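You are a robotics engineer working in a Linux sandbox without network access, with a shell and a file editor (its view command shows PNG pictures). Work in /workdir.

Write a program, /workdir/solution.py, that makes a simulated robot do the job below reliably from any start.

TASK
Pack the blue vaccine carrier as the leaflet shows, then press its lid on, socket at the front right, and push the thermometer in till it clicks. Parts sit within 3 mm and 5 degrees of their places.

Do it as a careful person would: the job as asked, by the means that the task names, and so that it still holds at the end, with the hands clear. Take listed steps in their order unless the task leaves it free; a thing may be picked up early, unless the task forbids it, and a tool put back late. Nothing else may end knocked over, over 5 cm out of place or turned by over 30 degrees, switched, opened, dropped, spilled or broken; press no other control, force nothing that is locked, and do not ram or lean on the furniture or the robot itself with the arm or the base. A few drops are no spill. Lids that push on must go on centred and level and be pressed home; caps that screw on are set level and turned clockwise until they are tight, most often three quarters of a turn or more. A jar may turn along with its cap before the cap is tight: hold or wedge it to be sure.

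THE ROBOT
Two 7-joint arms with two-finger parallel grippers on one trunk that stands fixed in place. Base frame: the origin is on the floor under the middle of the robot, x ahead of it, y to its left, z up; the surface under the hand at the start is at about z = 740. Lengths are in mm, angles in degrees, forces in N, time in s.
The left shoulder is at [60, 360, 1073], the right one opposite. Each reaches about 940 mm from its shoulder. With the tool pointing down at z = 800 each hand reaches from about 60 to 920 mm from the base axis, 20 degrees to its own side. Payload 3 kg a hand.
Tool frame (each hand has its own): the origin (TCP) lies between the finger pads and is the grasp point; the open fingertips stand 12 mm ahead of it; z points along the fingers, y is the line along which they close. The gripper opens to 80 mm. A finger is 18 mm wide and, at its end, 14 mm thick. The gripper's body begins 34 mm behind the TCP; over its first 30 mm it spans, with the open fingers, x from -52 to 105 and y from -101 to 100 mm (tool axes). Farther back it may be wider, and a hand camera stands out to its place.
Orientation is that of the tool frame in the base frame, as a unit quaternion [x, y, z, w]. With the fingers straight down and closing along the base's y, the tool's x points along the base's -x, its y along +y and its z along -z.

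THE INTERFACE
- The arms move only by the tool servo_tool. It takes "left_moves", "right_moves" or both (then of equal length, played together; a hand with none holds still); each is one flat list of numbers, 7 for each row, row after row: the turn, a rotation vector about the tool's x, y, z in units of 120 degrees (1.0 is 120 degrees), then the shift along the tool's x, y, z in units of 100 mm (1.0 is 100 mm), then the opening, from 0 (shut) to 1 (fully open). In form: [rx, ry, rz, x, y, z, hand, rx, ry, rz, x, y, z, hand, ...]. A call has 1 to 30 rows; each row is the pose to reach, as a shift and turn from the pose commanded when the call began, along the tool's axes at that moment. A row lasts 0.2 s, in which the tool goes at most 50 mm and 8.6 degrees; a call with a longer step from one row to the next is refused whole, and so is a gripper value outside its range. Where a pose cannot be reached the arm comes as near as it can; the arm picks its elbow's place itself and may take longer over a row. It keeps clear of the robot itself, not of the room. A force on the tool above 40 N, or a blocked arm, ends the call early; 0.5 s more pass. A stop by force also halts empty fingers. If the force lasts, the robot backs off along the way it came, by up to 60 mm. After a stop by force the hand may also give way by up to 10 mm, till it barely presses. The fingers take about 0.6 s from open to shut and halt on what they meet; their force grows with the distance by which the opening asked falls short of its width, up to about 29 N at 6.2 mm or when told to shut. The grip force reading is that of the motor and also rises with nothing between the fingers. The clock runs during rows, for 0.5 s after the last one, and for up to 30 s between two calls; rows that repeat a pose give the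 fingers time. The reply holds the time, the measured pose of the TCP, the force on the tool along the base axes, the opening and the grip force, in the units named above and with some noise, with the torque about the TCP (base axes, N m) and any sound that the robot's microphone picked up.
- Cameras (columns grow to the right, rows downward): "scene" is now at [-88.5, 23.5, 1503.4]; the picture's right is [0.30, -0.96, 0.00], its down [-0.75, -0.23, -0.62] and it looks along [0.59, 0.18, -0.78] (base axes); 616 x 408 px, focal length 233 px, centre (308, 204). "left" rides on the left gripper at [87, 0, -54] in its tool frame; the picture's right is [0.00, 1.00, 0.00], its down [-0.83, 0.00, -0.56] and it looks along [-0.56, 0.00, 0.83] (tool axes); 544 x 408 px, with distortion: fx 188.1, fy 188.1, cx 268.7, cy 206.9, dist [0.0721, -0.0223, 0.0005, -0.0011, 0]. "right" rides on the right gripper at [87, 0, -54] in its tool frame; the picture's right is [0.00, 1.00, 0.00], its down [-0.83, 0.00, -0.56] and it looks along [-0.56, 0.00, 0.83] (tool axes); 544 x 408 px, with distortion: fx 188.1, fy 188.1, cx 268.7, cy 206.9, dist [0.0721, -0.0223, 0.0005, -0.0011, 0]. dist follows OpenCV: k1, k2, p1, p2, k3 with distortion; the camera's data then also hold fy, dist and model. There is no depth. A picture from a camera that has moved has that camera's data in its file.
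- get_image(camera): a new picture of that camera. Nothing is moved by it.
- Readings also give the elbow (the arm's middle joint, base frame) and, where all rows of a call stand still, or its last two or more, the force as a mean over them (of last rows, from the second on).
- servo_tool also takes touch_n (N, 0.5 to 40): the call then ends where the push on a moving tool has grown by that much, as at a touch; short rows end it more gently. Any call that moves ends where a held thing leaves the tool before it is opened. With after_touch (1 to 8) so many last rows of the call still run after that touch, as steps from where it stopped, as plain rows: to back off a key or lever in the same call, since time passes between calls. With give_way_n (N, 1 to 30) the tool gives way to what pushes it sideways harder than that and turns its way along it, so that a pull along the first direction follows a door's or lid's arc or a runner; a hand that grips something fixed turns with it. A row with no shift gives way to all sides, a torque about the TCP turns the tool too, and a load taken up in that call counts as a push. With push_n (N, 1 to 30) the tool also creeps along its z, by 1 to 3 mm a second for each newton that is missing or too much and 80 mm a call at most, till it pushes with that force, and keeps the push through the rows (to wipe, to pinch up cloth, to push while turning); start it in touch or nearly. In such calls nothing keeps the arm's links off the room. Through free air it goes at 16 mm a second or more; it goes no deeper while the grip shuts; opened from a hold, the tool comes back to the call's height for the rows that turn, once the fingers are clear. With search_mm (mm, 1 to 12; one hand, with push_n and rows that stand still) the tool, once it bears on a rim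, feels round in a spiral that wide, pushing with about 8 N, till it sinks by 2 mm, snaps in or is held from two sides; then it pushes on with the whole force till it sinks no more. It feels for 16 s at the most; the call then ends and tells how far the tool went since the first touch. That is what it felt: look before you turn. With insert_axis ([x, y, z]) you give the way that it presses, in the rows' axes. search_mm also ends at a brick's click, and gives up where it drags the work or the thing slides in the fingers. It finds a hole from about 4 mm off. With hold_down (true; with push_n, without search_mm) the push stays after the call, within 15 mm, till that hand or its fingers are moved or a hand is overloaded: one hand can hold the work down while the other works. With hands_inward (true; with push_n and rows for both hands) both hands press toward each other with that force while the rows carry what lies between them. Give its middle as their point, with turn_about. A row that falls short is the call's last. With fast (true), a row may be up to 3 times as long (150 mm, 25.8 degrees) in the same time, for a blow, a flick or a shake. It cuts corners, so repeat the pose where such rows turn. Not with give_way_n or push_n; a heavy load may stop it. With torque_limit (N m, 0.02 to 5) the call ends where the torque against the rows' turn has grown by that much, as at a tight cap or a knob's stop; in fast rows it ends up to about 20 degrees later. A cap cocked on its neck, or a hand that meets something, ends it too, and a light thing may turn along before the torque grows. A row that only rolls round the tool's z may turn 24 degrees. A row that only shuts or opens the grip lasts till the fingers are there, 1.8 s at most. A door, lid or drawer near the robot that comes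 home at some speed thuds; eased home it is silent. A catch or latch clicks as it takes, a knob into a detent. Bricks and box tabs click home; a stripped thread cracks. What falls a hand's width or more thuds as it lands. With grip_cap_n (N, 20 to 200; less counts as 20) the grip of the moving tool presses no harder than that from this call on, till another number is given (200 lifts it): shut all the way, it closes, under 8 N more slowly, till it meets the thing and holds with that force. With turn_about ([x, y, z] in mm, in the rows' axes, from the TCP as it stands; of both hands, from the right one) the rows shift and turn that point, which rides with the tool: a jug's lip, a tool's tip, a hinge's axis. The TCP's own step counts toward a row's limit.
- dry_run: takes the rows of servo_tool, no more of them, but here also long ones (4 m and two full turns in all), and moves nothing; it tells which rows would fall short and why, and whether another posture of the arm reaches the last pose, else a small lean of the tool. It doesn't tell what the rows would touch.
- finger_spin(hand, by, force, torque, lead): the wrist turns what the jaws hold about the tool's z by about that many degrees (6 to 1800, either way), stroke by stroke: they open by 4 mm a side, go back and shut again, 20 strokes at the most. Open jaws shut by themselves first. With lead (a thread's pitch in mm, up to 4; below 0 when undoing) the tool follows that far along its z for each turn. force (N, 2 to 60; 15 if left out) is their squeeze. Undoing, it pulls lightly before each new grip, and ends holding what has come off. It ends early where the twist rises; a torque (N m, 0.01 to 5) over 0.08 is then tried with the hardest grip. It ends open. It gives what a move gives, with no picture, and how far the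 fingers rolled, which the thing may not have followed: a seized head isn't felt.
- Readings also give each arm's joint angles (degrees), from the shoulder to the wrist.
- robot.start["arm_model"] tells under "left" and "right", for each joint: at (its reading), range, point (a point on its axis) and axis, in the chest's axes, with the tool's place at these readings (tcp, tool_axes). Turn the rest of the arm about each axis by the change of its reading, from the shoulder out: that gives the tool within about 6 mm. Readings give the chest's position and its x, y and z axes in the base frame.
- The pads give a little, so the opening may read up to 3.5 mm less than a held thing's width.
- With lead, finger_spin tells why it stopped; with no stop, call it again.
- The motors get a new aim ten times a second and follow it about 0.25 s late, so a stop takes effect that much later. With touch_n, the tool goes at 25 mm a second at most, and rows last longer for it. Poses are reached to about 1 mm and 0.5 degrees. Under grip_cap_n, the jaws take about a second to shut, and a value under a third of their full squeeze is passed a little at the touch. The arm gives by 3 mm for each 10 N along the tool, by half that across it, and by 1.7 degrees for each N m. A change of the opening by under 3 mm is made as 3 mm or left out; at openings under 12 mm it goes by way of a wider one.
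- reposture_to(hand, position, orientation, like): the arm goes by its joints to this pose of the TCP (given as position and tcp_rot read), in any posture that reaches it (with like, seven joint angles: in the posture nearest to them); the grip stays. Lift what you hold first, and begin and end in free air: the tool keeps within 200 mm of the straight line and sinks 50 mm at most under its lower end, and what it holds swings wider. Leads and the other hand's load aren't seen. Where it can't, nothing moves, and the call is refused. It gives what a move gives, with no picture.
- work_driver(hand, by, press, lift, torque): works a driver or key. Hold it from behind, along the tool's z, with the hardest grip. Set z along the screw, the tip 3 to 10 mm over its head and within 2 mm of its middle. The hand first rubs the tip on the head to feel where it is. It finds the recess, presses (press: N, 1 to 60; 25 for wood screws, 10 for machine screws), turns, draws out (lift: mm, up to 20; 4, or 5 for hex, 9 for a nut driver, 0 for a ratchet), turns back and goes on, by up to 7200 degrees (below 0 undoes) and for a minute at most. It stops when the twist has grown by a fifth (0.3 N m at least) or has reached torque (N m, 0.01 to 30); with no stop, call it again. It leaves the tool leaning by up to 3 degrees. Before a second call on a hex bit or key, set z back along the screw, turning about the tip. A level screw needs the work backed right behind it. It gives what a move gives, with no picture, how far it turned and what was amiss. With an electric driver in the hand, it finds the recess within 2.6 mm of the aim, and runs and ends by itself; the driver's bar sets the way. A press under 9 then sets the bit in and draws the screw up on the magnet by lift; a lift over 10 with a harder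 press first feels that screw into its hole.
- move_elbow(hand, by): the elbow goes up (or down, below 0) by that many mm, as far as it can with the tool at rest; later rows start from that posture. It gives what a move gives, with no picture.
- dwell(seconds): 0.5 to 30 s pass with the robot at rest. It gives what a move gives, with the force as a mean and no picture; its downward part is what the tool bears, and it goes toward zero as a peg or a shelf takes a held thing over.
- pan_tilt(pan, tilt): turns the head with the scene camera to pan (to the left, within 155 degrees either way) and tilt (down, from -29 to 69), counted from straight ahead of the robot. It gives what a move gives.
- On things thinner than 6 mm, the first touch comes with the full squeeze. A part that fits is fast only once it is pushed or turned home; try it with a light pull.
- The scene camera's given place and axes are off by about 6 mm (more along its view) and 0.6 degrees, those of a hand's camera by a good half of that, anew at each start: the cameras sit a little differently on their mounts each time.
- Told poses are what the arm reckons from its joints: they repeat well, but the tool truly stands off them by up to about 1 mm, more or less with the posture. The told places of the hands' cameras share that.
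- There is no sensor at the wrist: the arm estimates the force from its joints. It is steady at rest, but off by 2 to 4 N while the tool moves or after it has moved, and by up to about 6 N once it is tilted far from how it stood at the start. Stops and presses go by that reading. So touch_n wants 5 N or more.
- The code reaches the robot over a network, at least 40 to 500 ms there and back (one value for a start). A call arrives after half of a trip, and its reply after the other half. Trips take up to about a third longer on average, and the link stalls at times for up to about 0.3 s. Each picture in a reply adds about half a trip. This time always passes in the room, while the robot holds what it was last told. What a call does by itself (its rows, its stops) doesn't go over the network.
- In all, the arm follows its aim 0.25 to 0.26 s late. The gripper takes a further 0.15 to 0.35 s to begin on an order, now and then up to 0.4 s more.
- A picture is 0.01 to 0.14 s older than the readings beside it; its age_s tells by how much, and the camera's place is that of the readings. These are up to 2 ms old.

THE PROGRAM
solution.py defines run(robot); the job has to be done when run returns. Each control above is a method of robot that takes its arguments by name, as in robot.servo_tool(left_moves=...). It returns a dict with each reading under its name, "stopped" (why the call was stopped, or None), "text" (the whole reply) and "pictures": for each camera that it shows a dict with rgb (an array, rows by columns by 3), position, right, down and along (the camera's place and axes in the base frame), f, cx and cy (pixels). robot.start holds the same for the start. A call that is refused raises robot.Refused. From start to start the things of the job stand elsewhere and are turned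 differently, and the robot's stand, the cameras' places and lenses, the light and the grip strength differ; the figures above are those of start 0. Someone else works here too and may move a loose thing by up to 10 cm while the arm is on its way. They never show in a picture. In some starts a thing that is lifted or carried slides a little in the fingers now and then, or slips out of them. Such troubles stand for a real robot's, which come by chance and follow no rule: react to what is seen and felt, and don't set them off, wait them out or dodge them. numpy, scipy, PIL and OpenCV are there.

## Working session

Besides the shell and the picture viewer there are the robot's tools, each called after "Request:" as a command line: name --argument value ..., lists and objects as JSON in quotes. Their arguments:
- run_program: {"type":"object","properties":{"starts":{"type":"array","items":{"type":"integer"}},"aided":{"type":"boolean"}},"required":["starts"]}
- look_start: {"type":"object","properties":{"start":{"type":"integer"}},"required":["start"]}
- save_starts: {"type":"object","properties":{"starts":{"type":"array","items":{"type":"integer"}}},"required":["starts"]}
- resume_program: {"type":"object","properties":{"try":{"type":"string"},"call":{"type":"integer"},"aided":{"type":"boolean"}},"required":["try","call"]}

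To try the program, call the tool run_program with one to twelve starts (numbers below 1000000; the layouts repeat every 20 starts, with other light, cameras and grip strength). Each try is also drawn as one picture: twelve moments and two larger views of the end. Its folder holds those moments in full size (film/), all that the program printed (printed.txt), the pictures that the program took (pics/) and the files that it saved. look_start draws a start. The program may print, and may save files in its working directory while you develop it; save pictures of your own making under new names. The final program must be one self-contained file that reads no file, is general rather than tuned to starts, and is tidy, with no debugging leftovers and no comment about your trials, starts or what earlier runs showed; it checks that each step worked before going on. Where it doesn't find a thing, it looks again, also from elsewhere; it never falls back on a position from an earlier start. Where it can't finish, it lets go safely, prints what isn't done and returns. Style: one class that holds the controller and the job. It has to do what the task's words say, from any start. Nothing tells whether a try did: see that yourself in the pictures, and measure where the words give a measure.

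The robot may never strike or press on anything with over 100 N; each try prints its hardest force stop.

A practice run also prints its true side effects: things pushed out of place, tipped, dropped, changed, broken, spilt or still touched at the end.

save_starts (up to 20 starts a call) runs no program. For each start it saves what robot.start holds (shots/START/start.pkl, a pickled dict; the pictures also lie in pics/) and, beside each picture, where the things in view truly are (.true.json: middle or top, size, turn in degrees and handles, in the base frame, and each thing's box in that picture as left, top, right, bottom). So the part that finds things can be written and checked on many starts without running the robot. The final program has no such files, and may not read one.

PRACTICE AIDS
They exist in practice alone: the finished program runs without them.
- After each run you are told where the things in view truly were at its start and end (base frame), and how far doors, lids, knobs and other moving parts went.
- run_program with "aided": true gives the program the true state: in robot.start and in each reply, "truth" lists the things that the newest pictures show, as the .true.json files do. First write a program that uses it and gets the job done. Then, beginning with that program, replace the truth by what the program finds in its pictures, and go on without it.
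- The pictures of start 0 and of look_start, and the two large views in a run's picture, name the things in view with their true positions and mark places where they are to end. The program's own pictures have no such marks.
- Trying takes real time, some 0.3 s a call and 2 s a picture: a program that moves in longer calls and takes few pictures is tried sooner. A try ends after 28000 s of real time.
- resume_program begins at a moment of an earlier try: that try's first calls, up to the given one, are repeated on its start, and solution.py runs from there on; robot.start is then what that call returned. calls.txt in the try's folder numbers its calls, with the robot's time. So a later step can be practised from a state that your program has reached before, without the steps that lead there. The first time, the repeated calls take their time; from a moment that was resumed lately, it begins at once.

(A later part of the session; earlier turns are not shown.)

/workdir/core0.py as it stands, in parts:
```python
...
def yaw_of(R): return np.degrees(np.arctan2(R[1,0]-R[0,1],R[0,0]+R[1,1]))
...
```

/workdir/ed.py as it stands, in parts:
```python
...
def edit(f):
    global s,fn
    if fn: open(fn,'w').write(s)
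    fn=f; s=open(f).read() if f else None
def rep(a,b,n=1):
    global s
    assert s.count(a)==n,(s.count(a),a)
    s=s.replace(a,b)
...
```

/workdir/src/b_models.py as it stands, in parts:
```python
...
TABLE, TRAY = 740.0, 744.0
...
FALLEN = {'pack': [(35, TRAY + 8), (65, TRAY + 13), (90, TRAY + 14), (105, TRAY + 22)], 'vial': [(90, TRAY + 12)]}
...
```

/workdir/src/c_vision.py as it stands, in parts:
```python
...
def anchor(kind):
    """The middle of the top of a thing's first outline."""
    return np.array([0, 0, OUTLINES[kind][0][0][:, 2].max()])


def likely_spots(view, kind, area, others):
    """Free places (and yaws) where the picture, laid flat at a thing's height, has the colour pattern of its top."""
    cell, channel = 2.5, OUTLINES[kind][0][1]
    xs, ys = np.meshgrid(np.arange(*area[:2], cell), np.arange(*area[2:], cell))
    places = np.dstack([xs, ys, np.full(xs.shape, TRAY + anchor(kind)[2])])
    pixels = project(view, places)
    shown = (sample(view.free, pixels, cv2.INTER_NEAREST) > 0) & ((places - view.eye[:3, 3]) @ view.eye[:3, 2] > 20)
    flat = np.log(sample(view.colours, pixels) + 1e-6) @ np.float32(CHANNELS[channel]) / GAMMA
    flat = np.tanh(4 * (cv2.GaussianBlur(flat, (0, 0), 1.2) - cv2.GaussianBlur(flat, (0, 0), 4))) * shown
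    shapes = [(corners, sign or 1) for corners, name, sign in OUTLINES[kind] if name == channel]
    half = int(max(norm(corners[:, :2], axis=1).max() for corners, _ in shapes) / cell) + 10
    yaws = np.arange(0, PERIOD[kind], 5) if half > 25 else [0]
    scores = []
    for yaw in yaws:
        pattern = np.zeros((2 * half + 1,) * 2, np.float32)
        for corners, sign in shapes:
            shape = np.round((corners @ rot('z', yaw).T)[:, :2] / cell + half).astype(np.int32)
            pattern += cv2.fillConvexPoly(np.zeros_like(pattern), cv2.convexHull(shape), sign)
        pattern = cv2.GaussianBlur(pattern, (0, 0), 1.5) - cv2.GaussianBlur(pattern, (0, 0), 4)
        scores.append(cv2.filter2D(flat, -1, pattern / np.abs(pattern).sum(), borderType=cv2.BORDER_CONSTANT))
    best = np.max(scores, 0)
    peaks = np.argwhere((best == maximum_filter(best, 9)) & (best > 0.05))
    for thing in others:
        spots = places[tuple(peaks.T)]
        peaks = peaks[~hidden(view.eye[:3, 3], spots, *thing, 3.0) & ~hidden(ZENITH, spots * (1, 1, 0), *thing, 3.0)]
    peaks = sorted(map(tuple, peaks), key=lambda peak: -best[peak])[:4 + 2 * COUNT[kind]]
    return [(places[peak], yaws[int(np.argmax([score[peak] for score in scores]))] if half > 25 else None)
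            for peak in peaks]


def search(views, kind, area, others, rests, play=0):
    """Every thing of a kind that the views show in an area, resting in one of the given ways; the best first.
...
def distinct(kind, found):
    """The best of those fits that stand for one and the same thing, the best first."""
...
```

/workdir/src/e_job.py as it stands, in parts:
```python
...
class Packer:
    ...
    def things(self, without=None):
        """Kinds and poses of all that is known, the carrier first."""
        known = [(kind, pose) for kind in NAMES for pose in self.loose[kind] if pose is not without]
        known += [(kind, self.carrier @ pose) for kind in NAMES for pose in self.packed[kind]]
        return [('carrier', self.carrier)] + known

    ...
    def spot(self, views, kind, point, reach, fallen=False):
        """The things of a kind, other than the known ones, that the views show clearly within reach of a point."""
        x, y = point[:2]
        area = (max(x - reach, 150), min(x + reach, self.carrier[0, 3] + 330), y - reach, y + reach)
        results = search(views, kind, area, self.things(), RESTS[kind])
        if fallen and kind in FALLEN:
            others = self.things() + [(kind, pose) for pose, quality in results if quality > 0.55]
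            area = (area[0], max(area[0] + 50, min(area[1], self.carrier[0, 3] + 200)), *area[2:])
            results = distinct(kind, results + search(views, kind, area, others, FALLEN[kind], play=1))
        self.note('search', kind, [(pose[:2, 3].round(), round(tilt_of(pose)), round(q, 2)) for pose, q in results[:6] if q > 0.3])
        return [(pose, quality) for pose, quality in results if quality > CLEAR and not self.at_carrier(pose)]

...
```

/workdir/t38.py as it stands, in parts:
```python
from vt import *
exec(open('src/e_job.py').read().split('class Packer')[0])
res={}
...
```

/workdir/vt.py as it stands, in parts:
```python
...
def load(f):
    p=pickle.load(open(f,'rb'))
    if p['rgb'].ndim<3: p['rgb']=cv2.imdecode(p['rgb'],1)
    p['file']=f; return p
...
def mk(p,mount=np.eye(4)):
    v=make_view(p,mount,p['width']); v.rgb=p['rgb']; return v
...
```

```bash
cd /workdir && grep -n "" runs/021_start66/log.txt | sed -n 1,140p | cut -c1-220
```

```text
1:[7] p1 carrier? 0.75 [500.7  79.8]
2:[21] p6 calibrated left 0.27 [ 2.  -8.6 -4.1] [0.  0.3 0.1]
3:[28] p7 carrier? 0.74 [554.3  71.3]
4:[42] p12 calibrated left 0.74 [ 1.6 -0.8 -2.9] [0.  0.2 0. ]
5:[67] p17 calibrated right 0.76 [0.5 0.6 2.2] [0.1 0.1 0. ]
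6:[81] p19 search lid [(([505., 426.]), 0, 0.73), (([502., 389.]), 0, 0.36), (([509., 472.]), 0, 0.3)]
7:[81] p19 search pack [(([547., 273.]), 0, 0.77), (([420., 284.]), 0, 0.75), (([343., 479.]), 0, 0.7), (([330., 340.]), 0, 0.63), (([738., 147.]), 0, 0.34)]
8:[81] p19 plan pack left 0.95 0.5 True [419.6 284.1 743.9]
9:[89] p20 above pack 0.76 err[-0.5 -0.1 -0. ] yaw -0.3 tilt 0/0
10:[93] p21 close pack 0.64 err[-0.4 -0.4  0. ] yaw -0.1 tilt 0/0 [-0.2 -0.4 -0.2]
11:[95] p21 gripped 19.4
12:[102] p22 held pack 0.48 err[-0.8 -0.7  0.7] yaw -0.5 tilt 1/0 [ 0.2 -0.3 -0.6] [ 0.2  0.3 -0.1]
13:[102] p22 follow carrier 0.73 [-1.   0.5  0.1]
14:[108] p22 settle [-0.8 -0.1 -0. ]
15:[109] p22 settle [ 0.3  0.3 -0. ]
16:[113] p22 lowered 0.54 None
17:[113] p22 let go True None
18:[118] p23 follow carrier 0.8 [ 0.4  0.1 -0. ]
19:[118] p23 check pack 0.01 err[ 65.6 -67.   -0.4] yaw 89.6 tilt 0/0 [ 0.  -0.5  0. ] [0.  0.  0.2]
20:[118] p23 check pack 0.5 err[ 0.1  0.7 -0.4] yaw -0.8 tilt 0/0 [1.4 1.  0. ] [ 0.   0.  -0.2]
21:[118] p23 check pack 0.02 err[-65.  -65.7  -0.4] yaw 89.9 tilt 0/0 [0.2 0.5 0. ] [-0.   0.   0.5]
22:[118] p23 check pack 0.0 err[  -0.2 -131.7   -0.4] yaw -0.5 tilt 0/0 [0.6 0.2 0. ] [ 0.  -0.   0.1]
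23:[118] p23 plan pack left 0.95 0.5 True [547.  272.9 744.2]
24:[122] p24 above pack 0.74 err[-0.1 -0.2  0.3] yaw 0.1 tilt 0/0
25:[125] p25 close pack 0.47 err[ 0.2 -0.5  0. ] yaw 0.0 tilt 0/0 [-0.1 -0.5  0.3]
26:[127] p25 gripped 19.4
27:[135] p26 held pack 0.31 err[-0.5 -0.6  0.9] yaw 0.3 tilt 1/0 [ 0.4 -0.2  2.2] [0.1 0.3 4.5]
28:[135] p26 follow carrier 0.82 [-0.2  0.3  0.1]
29:[136] p27 held pack 0.38 err[-0.1 -0.2  0. ] yaw 0.0 tilt 1/1 [-0.3  0.1  0.3] [-0.1 -0.2  0.3]
30:[136] p27 follow carrier 0.81 [ 0.2  0.  -0. ]
31:[142] p27 settle [-0.3  0.  -0. ]
32:[146] p27 lowered 0.75 None
33:[146] p27 let go True None
34:[151] p28 follow carrier 0.77 [-0.  -0.1 -0.1]
35:[151] p28 check pack 0.02 err[63.2 62.8 -0.7] yaw 89.5 tilt 0/0 [-2.3 -0.8 -0.2] [-0.   0.1  0.1]
36:[151] p28 check pack 0.01 err[-65.   64.4  -0.5] yaw -89.8 tilt 0/0 [0.1 0.6 0. ] [-0.   0.   0.9]
37:[151] p28 check pack 0.52 err[ 0.4 -0.2 -0.6] yaw -1.7 tilt 0/0 [-0.7  0.9 -0.1] [ 0.1  0.  -1. ]
38:[151] p28 plan pack left 1.24 2.69 True [342.5 478.9 745.5]
39:[156] p29 above pack 0.65 err[-0.2  0.1  1.3] yaw -0.1 tilt 0/0
40:[160] p30 close pack 0.34 err[ 0.5 -0.1  0. ] yaw -0.1 tilt 0/0 [ 1.1 -0.1 -1.6]
41:[163] p30 gripped 19.4
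42:[172] p31 held pack 0.41 err[ 0.3 -0.9  0.4] yaw 0.1 tilt 0/0 [-0.  -0.1 -0.5] [ 0.  0. -0.]
43:[172] p31 follow carrier 0.71 [-0.4 -0.2  0. ]
44:[178] p31 settle [-0.2  0.1 -0. ]
45:[182] p31 lowered 0.13 None
46:[182] p31 let go True None
47:[187] p32 follow carrier 0.81 [0.2 0.1 0. ]
48:[187] p32 check pack 0.01 err[64.2 64.1 -0.6] yaw 89.3 tilt 0/0 [-1.1  0.6 -0.2] [ 0.   0.  -0.1]
49:[187] p32 check pack 0.49 err[-0.1  0.4 -0.6] yaw -2.2 tilt 0/0 [-0.1 -0.6 -0.2] [-0.1  0.  -1.6]
50:[187] p32 not reachable left put [617.7  73.5 848.7] [ 0.2 -0.  -1. ]
51:[187] p32 not reachable left put [617.4  73.5 851.6] [ 0.3 -0.  -1. ]
52:[187] p32 not reachable left put [617.1  73.5 854.8] [ 0.4 -0.  -0.9]
53:[187] p32 not reachable left pick [331.3 339.9 828.8] [-0.3  0.  -1. ]
54:[187] p32 not reachable left put [616.8  73.5 858.2] [ 0.5 -0.  -0.9]
55:[187] p32 not reachable left put [618.   73.5 846.2] [ 0.1 -0.  -1. ]
56:[187] p32 plan pack left 1.24 0 False [330.5 340.  745. ]
57:[194] p33 above pack 0.65 err[-0.2 -0.3  0.7] yaw -0.2 tilt 0/0
58:[197] p34 close pack 0.52 err[ 0.3 -0.4  0. ] yaw -0.1 tilt 0/0 [-0.2  0.4 -1. ]
59:[199] p34 gripped 19.4
60:[206] p35 held pack 0.34 err[ 0.1 -0.9 -0.2] yaw -0.3 tilt 1/0 [-0.3 -0.8 -0.1] [0.4 0.  0.2]
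61:[215] p35 lowered 1.35 None
62:[215] p35 let go True None
63:[224] p37 search pack []
64:[232] p39 there? pack 0.71 err[ 0.5 -0.4 -0.1] yaw 0.3 tilt 0/0
65:[232] p39 there? pack 0.71 err[ 0.4 -0.4  0.1] yaw 0.3 tilt 1/0
66:[232] p39 search pack [(([542., 162.]), 78, 0.35), (([559., 105.]), 91, 0.34)]
67:[232] p39 plan pack left 0.38 1.07 True [564.1 421.9 778.1]
68:[269] p40 above pack 0.67 err[ 0.6 -0.6  0.1] yaw -0.2 tilt 1/0
69:[272] p41 close pack 0.61 err[ 0.6 -0.6  0.4] yaw -0.2 tilt 0/0 [-0.4  0.4  0.3]
70:[274] p41 gripped 19.4
71:   [276] EVENT None stopped in row 8 (left hand): the held thing left the tool; the commanded pose is now the measured one [565.0, 420.8, 926.3]
72:[276] p41 let go False stopped in row 8 (left hand): the held thing left the tool; 
73:[285] p43 search pack []
74:[293] p45 there? pack 0.06 err[ 2.4 25.2 61.7] yaw -0.5 tilt 5/0
75:[293] p45 there? pack 0.09 err[19.  23.5 86.3] yaw -7.3 tilt 5/0
76:[293] p45 search pack [(([866., 317.]), 63, 0.34)]
77:[332] p47 search pack [(([771.,  57.]), 112, 0.39), (([868., 372.]), 91, 0.38), (([800.,  53.]), 109, 0.36), (([366., 116.]), 63, 0.35), (([834., 142.]), 87, 0.35), (([834., 273.]), 63, 0.34)]
78:[350] p49 search pack [(([765., 109.]), 108, 0.37), (([814.,  85.]), 110, 0.37), (([856., 377.]), 86, 0.34), (([738., 120.]), 0, 0.32), (([828., 431.]), 91, 0.31), (([893.,  54.]), 85, 0.31)]
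79:[368] p51 search pack [(([486., -87.]), 87, 0.33), (([505., 316.]), 65, 0.31), (([ 440., -171.]), 64, 0.3)]
80:[397] p53 search pack [(([527., 146.]), 93, 0.33)]
81:[418] p55 search pack [(([579., -28.]), 86, 0.36), (([461., -23.]), 93, 0.33), (([522.,  -3.]), 113, 0.31), (([497.,  91.]), 57, 0.31), (([ 398., -103.]), 85, 0.31)]
82:[440] p57 search pack [(([510., 317.]), 63, 0.31), (([ 398., -111.]), 109, 0.3)]
83:[467] p59 search pack [(([774., 191.]), 38, 0.37), (([814., 147.]), 60, 0.37), (([672., 170.]), 91, 0.33), (([837., 279.]), 63, 0.32), (([876., 261.]), 94, 0.31)]
84:[486] p61 search pack [(([767.,   3.]), 106, 0.43), (([772., 328.]), 0, 0.38), (([526., -11.]), 90, 0.35), (([752.,  13.]), 100, 0.33), (([712., 129.]), 63, 0.32), (([775., 302.]), 0, 0.3)]
85:[501] p63 search pack [(([840., 124.]), 92, 0.38), (([525.,  -2.]), 93, 0.34), (([790., 321.]), 35, 0.34), (([738., 145.]), 0, 0.34), (([632., 164.]), 82, 0.34), (([837., 282.]), 64, 0.33)]
86:[523] p65 search pack [(([586., 168.]), 90, 0.34), (([537., 167.]), 86, 0.33), (([766., 326.]), 0, 0.32), (([498.,  95.]), 61, 0.3)]
87:[539] p67 search pack [(([523.,  -4.]), 91, 0.39), (([ 306., -163.]), 94, 0.37)]
88:[570] p69 search pack [(([ 385., -133.]), 0, 0.38), (([ 368., -146.]), 62, 0.3), (([775.,  35.]), 38, 0.3)]
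89:[591] p71 search pack [(([ 323., -116.]), 109, 0.34), (([367.,  51.]), 62, 0.33), (([ 407., -124.]), 37, 0.32), (([ 420., -246.]), 113, 0.31)]
90:[609] p73 search pack []
91:[639] p75 search pack [(([820., 214.]), 79, 0.39), (([893., 373.]), 95, 0.37), (([830.,  31.]), 98, 0.37), (([869., 372.]), 93, 0.37), (([949., 321.]), 96, 0.36), (([832., 273.]), 63, 0.34)]
92:[658] p77 search pack [(([855., 142.]), 78, 0.39), (([765., 108.]), 108, 0.39), (([813.,  75.]), 111, 0.37), (([821., 119.]), 110, 0.34), (([855., 378.]), 86, 0.33), (([862., 307.]), 62, 0.32)]
93:[678] p79 search pack [(([509., 169.]), 83, 0.33), (([524.,  20.]), 87, 0.32), (([805., 390.]), 107, 0.31), (([ 461., -149.]), 88, 0.31), (([507., 316.]), 65, 0.3)]
94:[710] p81 search pack []
95:[733] p83 search pack [(([524.,   0.]), 111, 0.35), (([524.,  -5.]), 86, 0.34), (([377., 178.]), 85, 0.34), (([ 364., -235.]), 107, 0.34), (([ 353., -166.]), 69, 0.32), (([491., 111.]), 56, 0.31)]
96:[752] p85 search pack [(([585., 274.]), 38, 0.33), (([510., 318.]), 62, 0.3), (([ 400., -105.]), 107, 0.3), (([522., 254.]), 0, 0.3)]
97:[785] p87 search pack [(([774., 191.]), 38, 0.39), (([814., 147.]), 60, 0.39), (([789., 323.]), 30, 0.33), (([833., 274.]), 63, 0.33)]
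98:[805] p89 search pack [(([767.,   3.]), 106, 0.44), (([752.,  14.]), 102, 0.37), (([771., 329.]), 0, 0.35), (([819., 152.]), 57, 0.35), (([637., 167.]), 89, 0.35), (([467., -69.]), 83, 0.33)]
99:[820] p91 search pack [(([594., 166.]), 82, 0.38), (([865., 277.]), 63, 0.38), (([795., 293.]), 27, 0.36), (([629., 170.]), 89, 0.35), (([672., 168.]), 88, 0.34), (([829., 140.]), 92, 0.34)]
100:[844] p93 search pack [(([804., 274.]), 60, 0.34), (([765., 326.]), 0, 0.33), (([844., 290.]), 62, 0.31), (([489., 134.]), 35, 0.31), (([495.,  79.]), 61, 0.3)]
101:[859] p95 search pack [(([ 307., -168.]), 96, 0.37), (([539., 335.]), 38, 0.31), (([485., 335.]), 88, 0.31)]
102:[890] p97 search pack [(([535., -29.]), 89, 0.37), (([ 345., -112.]), 29, 0.36), (([ 319., -106.]), 89, 0.34), (([775.,  41.]), 36, 0.33), (([ 368., -212.]), 64, 0.33)]
103:[910] p99 search pack [(([ 445., -171.]), 98, 0.32), (([567., -20.]), 92, 0.32), (([386., -63.]), 58, 0.32), (([577., -20.]), 60, 0.32), (([367.,  51.]), 62, 0.31), (([716., 112.]), 40, 0.31)]
104:[928] p101 search pack [(([ 307., -161.]), 89, 0.35)]
105:[955] p103 search pack [(([831.,  31.]), 97, 0.38), (([843., 274.]), 58, 0.36), (([366., 114.]), 63, 0.36), (([815., 142.]), 93, 0.35), (([936., 270.]), 104, 0.32), (([729., 138.]), 0, 0.32)]
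106:[973] p105 search pack [(([821., 277.]), 54, 0.36), (([854., 377.]), 85, 0.36), (([814.,  77.]), 111, 0.34), (([711.,  98.]), 62, 0.33), (([827., 431.]), 94, 0.32), (([785.,  98.]), 34, 0.32)]
107:[991] p107 search pack [(([493., -10.]), 89, 0.36), (([ 307., -162.]), 91, 0.3)]
108:[1021] p109 search pack [(([526., 140.]), 94, 0.37)]
109:[1042] p111 search pack [(([ 327., -197.]), 0, 0.46), (([490., 112.]), 56, 0.33), (([461., -23.]), 92, 0.33), (([460., 233.]), 97, 0.33), (([577., -32.]), 90, 0.32)]
110:[1061] p111 plan pack left 3.86 0.5 True [ 327.  -196.6  743.6]
111:[1066] p112 above pack 0.09 err[-234.8 -202.3  -16.7] yaw 85.3 tilt 0/0
112:[1066] p112 not taken None
113:[1079] p114 search pack []
114:[1089] p116 there? pack 0.07 err[-231.9 -210.6  -23. ] yaw 85.2 tilt 4/0
115:[1089] p116 there? pack 0.07 err[-236.2 -212.4    3.4] yaw 85.3 tilt 3/0
116:[1089] p116 search pack [(([ 309., -161.]), 88, 0.31)]
117:[1129] p118 search pack [(([612., 171.]), 92, 0.37), (([831., 272.]), 63, 0.34), (([462., 250.]), 89, 0.34), (([772., 171.]), 40, 0.34), (([789., 323.]), 30, 0.33), (([812., 141.]), 60, 0.32)]
118:[1149] p120 search pack [(([771., 329.]), 0, 0.38), (([819., 152.]), 58, 0.37), (([752.,  14.]), 102, 0.36), (([413., 553.]), 91, 0.34), (([763.,   4.]), 107, 0.33), (([776., 301.]), 0, 0.33)]
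119:[1163] p122 search pack [(([ 454., -161.]), 92, 0.35), (([510.,   6.]), 63, 0.35), (([425., -40.]), 32, 0.33), (([ 358., -109.]), 0, 0.31), (([ 482., -284.]), 91, 0.31)]
120:[1190] p124 search pack [(([ 332., -151.]), 66, 0.33)]
121:[1211] p126 search pack [(([570., -23.]), 93, 0.42), (([ 346., -112.]), 32, 0.3)]
122:[1231] p128 search pack []
123:[1267] p130 search pack [(([631., 167.]), 86, 0.35), (([830., 139.]), 92, 0.35), (([819., 161.]), 71, 0.34), (([910., 317.]), 83, 0.34), (([796., 292.]), 28, 0.34), (([592., 164.]), 80, 0.33)]
124:[1286] p132 search pack [(([766., 326.]), 0, 0.37), (([495., 105.]), 57, 0.33), (([422., 542.]), 91, 0.31)]
125:[1301] p134 search pack [(([ 307., -161.]), 83, 0.39), (([543., 353.]), 44, 0.32), (([498.,  26.]), 64, 0.31)]
126:[1332] p136 search pack [(([777.,  36.]), 38, 0.33)]
127:[1354] p138 search pack [(([520.,  98.]), 112, 0.33), (([ 320., -106.]), 103, 0.33), (([567., -19.]), 90, 0.32), (([ 288., -150.]), 104, 0.31), (([ 349., -118.]), 40, 0.31)]
128:[1372] p140 search pack [(([527., 155.]), 93, 0.32), (([464.,  50.]), 112, 0.31)]
```

View /workdir/runs/021_start66/film.png

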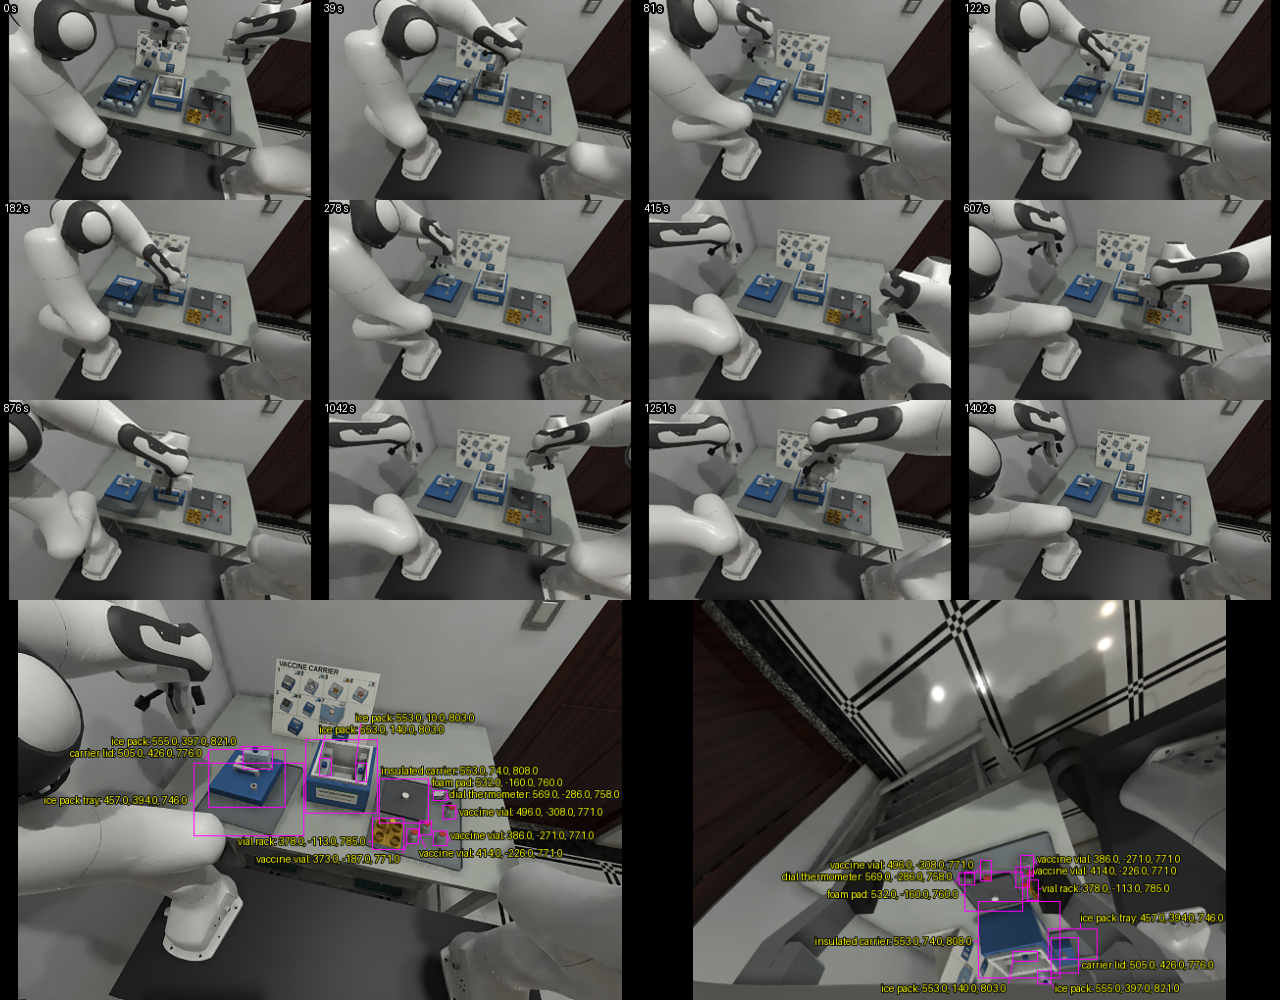

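```bash
cd /workdir && cat show.py vt.py | head -80; python3 show.py runs/021_start66 42 43 44 45 raw
```

```text
# python3 show.py run_dir n1 n2 ... : pictures with the program's belief drawn in
from vt import *
def one(f,sc=1.5):
    p=load(f); v=mk(p,p['mount']); items=list(p['things'])
    if 'plan' in p and p['tag'].endswith('align'): items=[(p['plan']['kind'],p['tcp']@p['plan']['held'])]+items
    im=v.rgb[:,:,::-1].astype(np.float32); im=(255*(im/np.percentile(im,99.5)).clip(0,1)**0.75).astype(np.uint8); im=cv2.resize(im,None,fx=sc,fy=sc,interpolation=cv2.INTER_CUBIC)
    cols=[(0,0,255),(0,255,0),(0,255,255),(255,0,255),(255,255,0),(0,128,255)]
    if not RAW:
      for k,T in items:
        P,n,num=trace(v,k,T,[o for o in items if o[1] is not T])
        if len(P):
          for u,i in zip(project(v,apply(T,P)),num): cv2.circle(im,tuple(int(round(x)) for x in ((u+.5)*sc-.5)),1,cols[i%6],-1)
    im=np.ascontiguousarray(im[::-1,::-1]); cv2.putText(im,os.path.basename(f)[:-4]+' '+p['hand'],(5,18),0,0.6,(255,255,255),2); return im
RAW='raw' in sys.argv; args=[a for a in sys.argv[1:] if a!='raw']
if __name__=='__main__':
    fs=[]; d=None
    for a in args:
        if a.isdigit(): fs+=glob.glob(f'{d}/p{int(a):03d}_*.pkl')
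        else: d=a if '/' in a else 'runs/'+a
    tile([one(f,1.5 if len(fs)<5 else 1) for f in fs],2 if len(fs)<5 else 3)
# offline test helpers
import glob,pickle,os,time,sys
for f in ('a_geometry','b_models','c_vision'): exec(open(f'/workdir/src/{f}.py').read())
np.set_printoptions(precision=2,suppress=True,linewidth=170)
NAMES={'insulated carrier':'carrier','ice pack':'pack','vial rack':'rack','vaccine vial':'vial','foam pad':'foam','carrier lid':'lid','dial thermometer':'dial'}
def load(f):
    p=pickle.load(open(f,'rb'))
    if p['rgb'].ndim<3: p['rgb']=cv2.imdecode(p['rgb'],1)
    p['file']=f; return p
def truth(p):
    out=[]
    for t in p['truth']:
        if t['name'] in NAMES:
            k=NAMES[t['name']]; c=np.array(t['centre']); T=upright(c-[0,0,t['size'][2]/2],t['yaw']+90)
            if k=='carrier': T[2,3]=740
            elif t['tilt']<3: T[2,3]=t['foot_top_z'][0]
            out.append((k,T,t))
    return out
def mk(p,mount=np.eye(4)):
    v=make_view(p,mount,p['width']); v.rgb=p['rgb']; return v
def draw(v,items,sc=3,r=None,others=(),mask=False):
    im=v.rgb[:,:,::-1].astype(np.float32)
    if r is not None:
        k,T=items[0]; u=project(v,apply(T,np.concatenate([o[0] for o in OUTLINES[k]]).mean(0))).astype(int); x0,y0=np.clip(u-r,0,(544-2*r,408-2*r)); im=im[y0:y0+2*r,x0:x0+2*r]
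    else: x0=y0=0
    im=(255*(im/np.percentile(im,99.5)).clip(0,1)**0.75).astype(np.uint8); im=cv2.resize(im,None,fx=sc,fy=sc,interpolation=cv2.INTER_CUBIC)
    cols=[(0,0,255),(0,255,0),(0,255,255),(255,0,255),(255,255,0),(0,128,255)]
    for k,T in items:
        P,n,num=trace(v,k,T,others)
        for u,i in zip(project(v,apply(T,P)),num): cv2.circle(im,tuple(int(round(x)) for x in ((u-(x0,y0)+.5)*sc-.5)),1,cols[i%6],-1)
    if mask:
        c,_=cv2.findContours(v.free,cv2.RETR_LIST,cv2.CHAIN_APPROX_SIMPLE); cv2.polylines(im,[((a-(x0,y0))*sc).astype(np.int32) for a in c],True,(255,255,255),1)
    return np.ascontiguousarray(im[::-1,::-1])
def tile(ims,cols,out='/workdir/pics/m.png'):
    h=max(i.shape[0] for i in ims);w=max(i.shape[1] for i in ims)
    W=np.zeros((h*((len(ims)+cols-1)//cols),w*cols,3),np.uint8)
    for k,i in enumerate(ims): W[h*(k//cols):h*(k//cols)+i.shape[0],w*(k%cols):w*(k%cols)+i.shape[1]]=i
    cv2.imwrite(out,W)
RUNS=[f'runs/007_start{s}' for s in (0,2,3,4,5,6)]
def mounts(): return pickle.load(open('/workdir/mounts.pkl','rb'))
def target(p,kind):
    ts=truth(p); c=[t for t in ts if t[0]==kind]
    if not c: return None,None
    t=min(c,key=lambda t:norm(t[1][:2,3]-p['tcp'][:2,3])); return t,[(o[0],o[1]) for o in ts if o is not t]
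def pics(tag,runs=None):
    M=mounts()
    for d in runs or RUNS:
        for f in sorted(glob.glob(f'{d}/p*_{tag}.pkl')):
            p=load(f); yield p,mk(p,M[d,p['hand']])
_mc={}
def mount_of(d,hand):
    if not _mc: _mc.update(mounts())
    if (d,hand) not in _mc:
        ps=[p for p in map(load,sorted(glob.glob(f'{d}/p*_cal*.pkl'))) if p['hand']==hand][-5:]; vs=[mk(p) for p in ps]
        _mc[d,hand]=calibrate(vs,fit(vs,'carrier',at_height(ps[0]['carrier'],740),(5,5,0,0,0,2))[0])[0]; pickle.dump(_mc,open('/workdir/mounts.pkl','wb'))
    return _mc[d,hand]
def get(f):
    if not f.endswith('pkl'): f=glob.glob(f+'*')[0]
    p=load(f); return p,mk(p,mount_of(os.path.dirname(f),p['hand']))
```

View /workdir/pics/m.png

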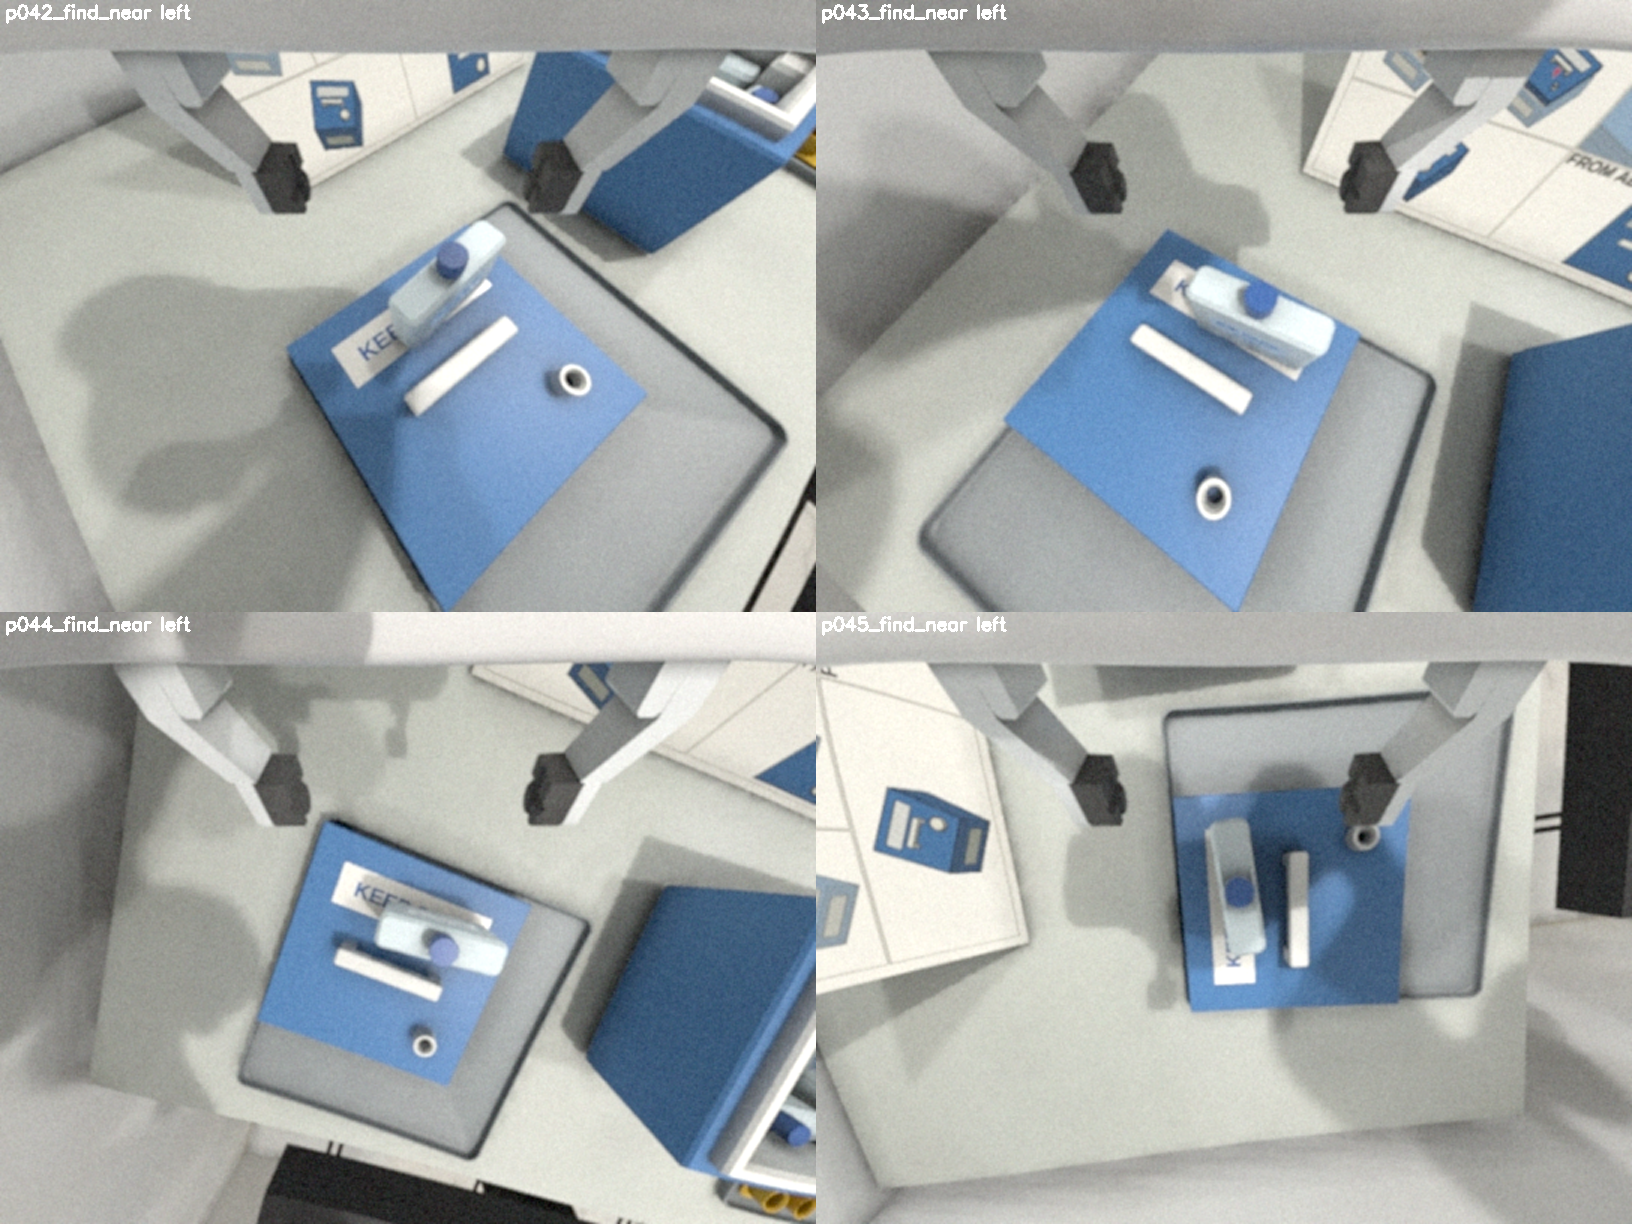

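```bash
cd /workdir && cat > /tmp/e1.py <<'EOF'
from ed import *
edit('src/c_vision.py')
rep('''def likely_spots(view, kind, area, others):
    """Free places (and yaws) where the picture, laid flat at a thing's height, has the colour pattern of its top."""''',
'''def likely_spots(view, kind, area, floor, others):
    """Free places (and yaws) where the picture, laid flat at a thing's height, has the colour pattern of its top."""''')
rep("np.full(xs.shape, TRAY + anchor(kind)[2])","np.full(xs.shape, floor + anchor(kind)[2])")
rep("likely_spots(view, kind, area, others):\n            if any","likely_spots(view, kind, area, TRAY if play else rests[0][1], others):\n            if any")
edit('src/e_job.py')
rep('''        """The things of a kind, other than the known ones, that the views show clearly within reach of a point."""
        x, y = point[:2]
''','''        """The things of a kind, other than the known ones, that the views show clearly within reach of a point.

        One that has fallen may lie on the table or stand on the lid.
        """
        x, y = point[:2]
''')
rep('''            results = distinct(kind, results + search(views, kind, area, others, FALLEN[kind], play=1))
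''','''            results += search(views, kind, area, others, FALLEN[kind], play=1)
            for lid in self.loose['lid']:
                x, y, z = lid[:3, 3]
                results += search(views, kind, (x - 110, x + 110, y - 110, y + 110), self.things(lid), [(0, z + 33)])
            results = distinct(kind, results)
''')
edit(None)
EOF
cat ed.py; PYTHONPATH=. python3 /tmp/e1.py && cat > /tmp/t1.py <<'EOF'
from vt import *
def T(d,ns,kind='pack'):
    ps=[load(glob.glob(f'{d}/p{n:03d}_*.pkl')[0]) for n in ns]; vs=[mk(p,p['mount']) for p in ps]
    th=ps[-1]['things']; lid=[t for k,t in th if k=='lid'][0]; oth=[(k,t) for k,t in th if k!='lid']; x,y,z=lid[:3,3]
    t=time.time(); r=search(vs,kind,(x-110,x+110,y-110,y+110),oth,[(0,z+33)])
    print(d,ns,[(p[:3,3],round(yaw_of(p)),round(q,2)) for p,q in r[:3]],round(time.time()-t,1))
T('runs/021_start66',[42,43,44,45]); T('runs/021_start66',[46,47]); T('runs/021_start66',[50,51]); T('runs/021_start66',[58,59])
for s in range(60,72):
    fs=sorted(glob.glob(f'runs/021_start{s}/p*_find.pkl'))[:2]; T(f'runs/021_start{s}',[int(os.path.basename(f)[1:4]) for f in fs]) if any(k=='lid' for k,_ in load(fs[-1])['things']) else None
EOF
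PYTHONPATH=. python3 /tmp/t1.py
```

```text
s=fn=None
def edit(f):
    global s,fn
    if fn: open(fn,'w').write(s)
    fn=f; s=open(f).read() if f else None
def rep(a,b,n=1):
    global s
    assert s.count(a)==n,(s.count(a),a)
    s=s.replace(a,b)
def between(a,b,new):
    global s
    assert s.count(a)==1,(s.count(a),a)
    i=s.index(a); j=s.index(b,i+1); s=s[:i]+new+s[j:]Traceback (most recent call last):
  File "/tmp/t1.py", line 1, in <module>
    from vt import *
  File "/workdir/vt.py", line 3, in <module>
    for f in ('a_geometry','b_models','c_vision'): exec(open(f'/workdir/src/{f}.py').read())
                                                   ~~~~^^^^^^^^^^^^^^^^^^^^^^^^^^^^^^^^^^^^^
  File "<string>", line 10, in <module>
ModuleNotFoundError: No module named 'cv2'
```

```bash
cd /workdir && echo $PYTHONPATH; cp /tmp/t1.py t_lid.py; python3 t_lid.py; git diff --stat 2>/dev/null; diff -r src src_019 | head -40
```

```text
runs/021_start66 [42, 43, 44, 45] [(array([554.84, 396.96, 778.39]), 1, 0.64), (array([540.33, 451.92, 777.78]), 23, 0.16), (array([527.48, 347.71, 777.73]), 85, 0.15)] 7.3
runs/021_start66 [46, 47] [(array([554.67, 396.8 , 778.78]), 1, 0.71), (array([504.22, 433.9 , 778.25]), -4, 0.24), (array([425.5 , 472.37, 778.06]), 81, 0.2)] 2.3
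runs/021_start66 [50, 51] [(array([552.49, 394.56, 780.76]), 1, 0.61), (array([459.77, 384.28, 777.57]), 95, 0.26), (array([407.8 , 321.64, 777.82]), 73, 0.25)] 0.5
runs/021_start66 [58, 59] [(array([555.16, 396.79, 777.99]), 1, 0.6), (array([523.51, 449.52, 778.79]), -5, 0.25), (array([521.12, 420.8 , 778.27]), -5, 0.25)] 2.4
diff -r src/c_vision.py src_019/c_vision.py
224c224
< def likely_spots(view, kind, area, floor, others):
---
> def likely_spots(view, kind, area, others):
228c228
<     places = np.dstack([xs, ys, np.full(xs.shape, floor + anchor(kind)[2])])
---
>     places = np.dstack([xs, ys, np.full(xs.shape, TRAY + anchor(kind)[2])])
263c263
<         for spot, seen_yaw in likely_spots(view, kind, area, TRAY if play else rests[0][1], others):
---
>         for spot, seen_yaw in likely_spots(view, kind, area, others):
diff -r src/e_job.py src_019/e_job.py
337,340c337
<         """The things of a kind, other than the known ones, that the views show clearly within reach of a point.
< 
<         One that has fallen may lie on the table or stand on the lid.
<         """
---
>         """The things of a kind, other than the known ones, that the views show clearly within reach of a point."""
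347,351c344
<             results += search(views, kind, area, others, FALLEN[kind], play=1)
<             for lid in self.loose['lid']:
<                 x, y, z = lid[:3, 3]
<                 results += search(views, kind, (x - 110, x + 110, y - 110, y + 110), self.things(lid), [(0, z + 33)])
<             results = distinct(kind, results)
---
>             results = distinct(kind, results + search(views, kind, area, others, FALLEN[kind], play=1))
diff -r src/z_dev.py src_019/z_dev.py
59,61d58
<         if SAB=='pop':
<             if kind not in PRESSED: return True
<             ok=super().pack(kind); s.sounds+='pop'*(kind=='dial'); return ok
```

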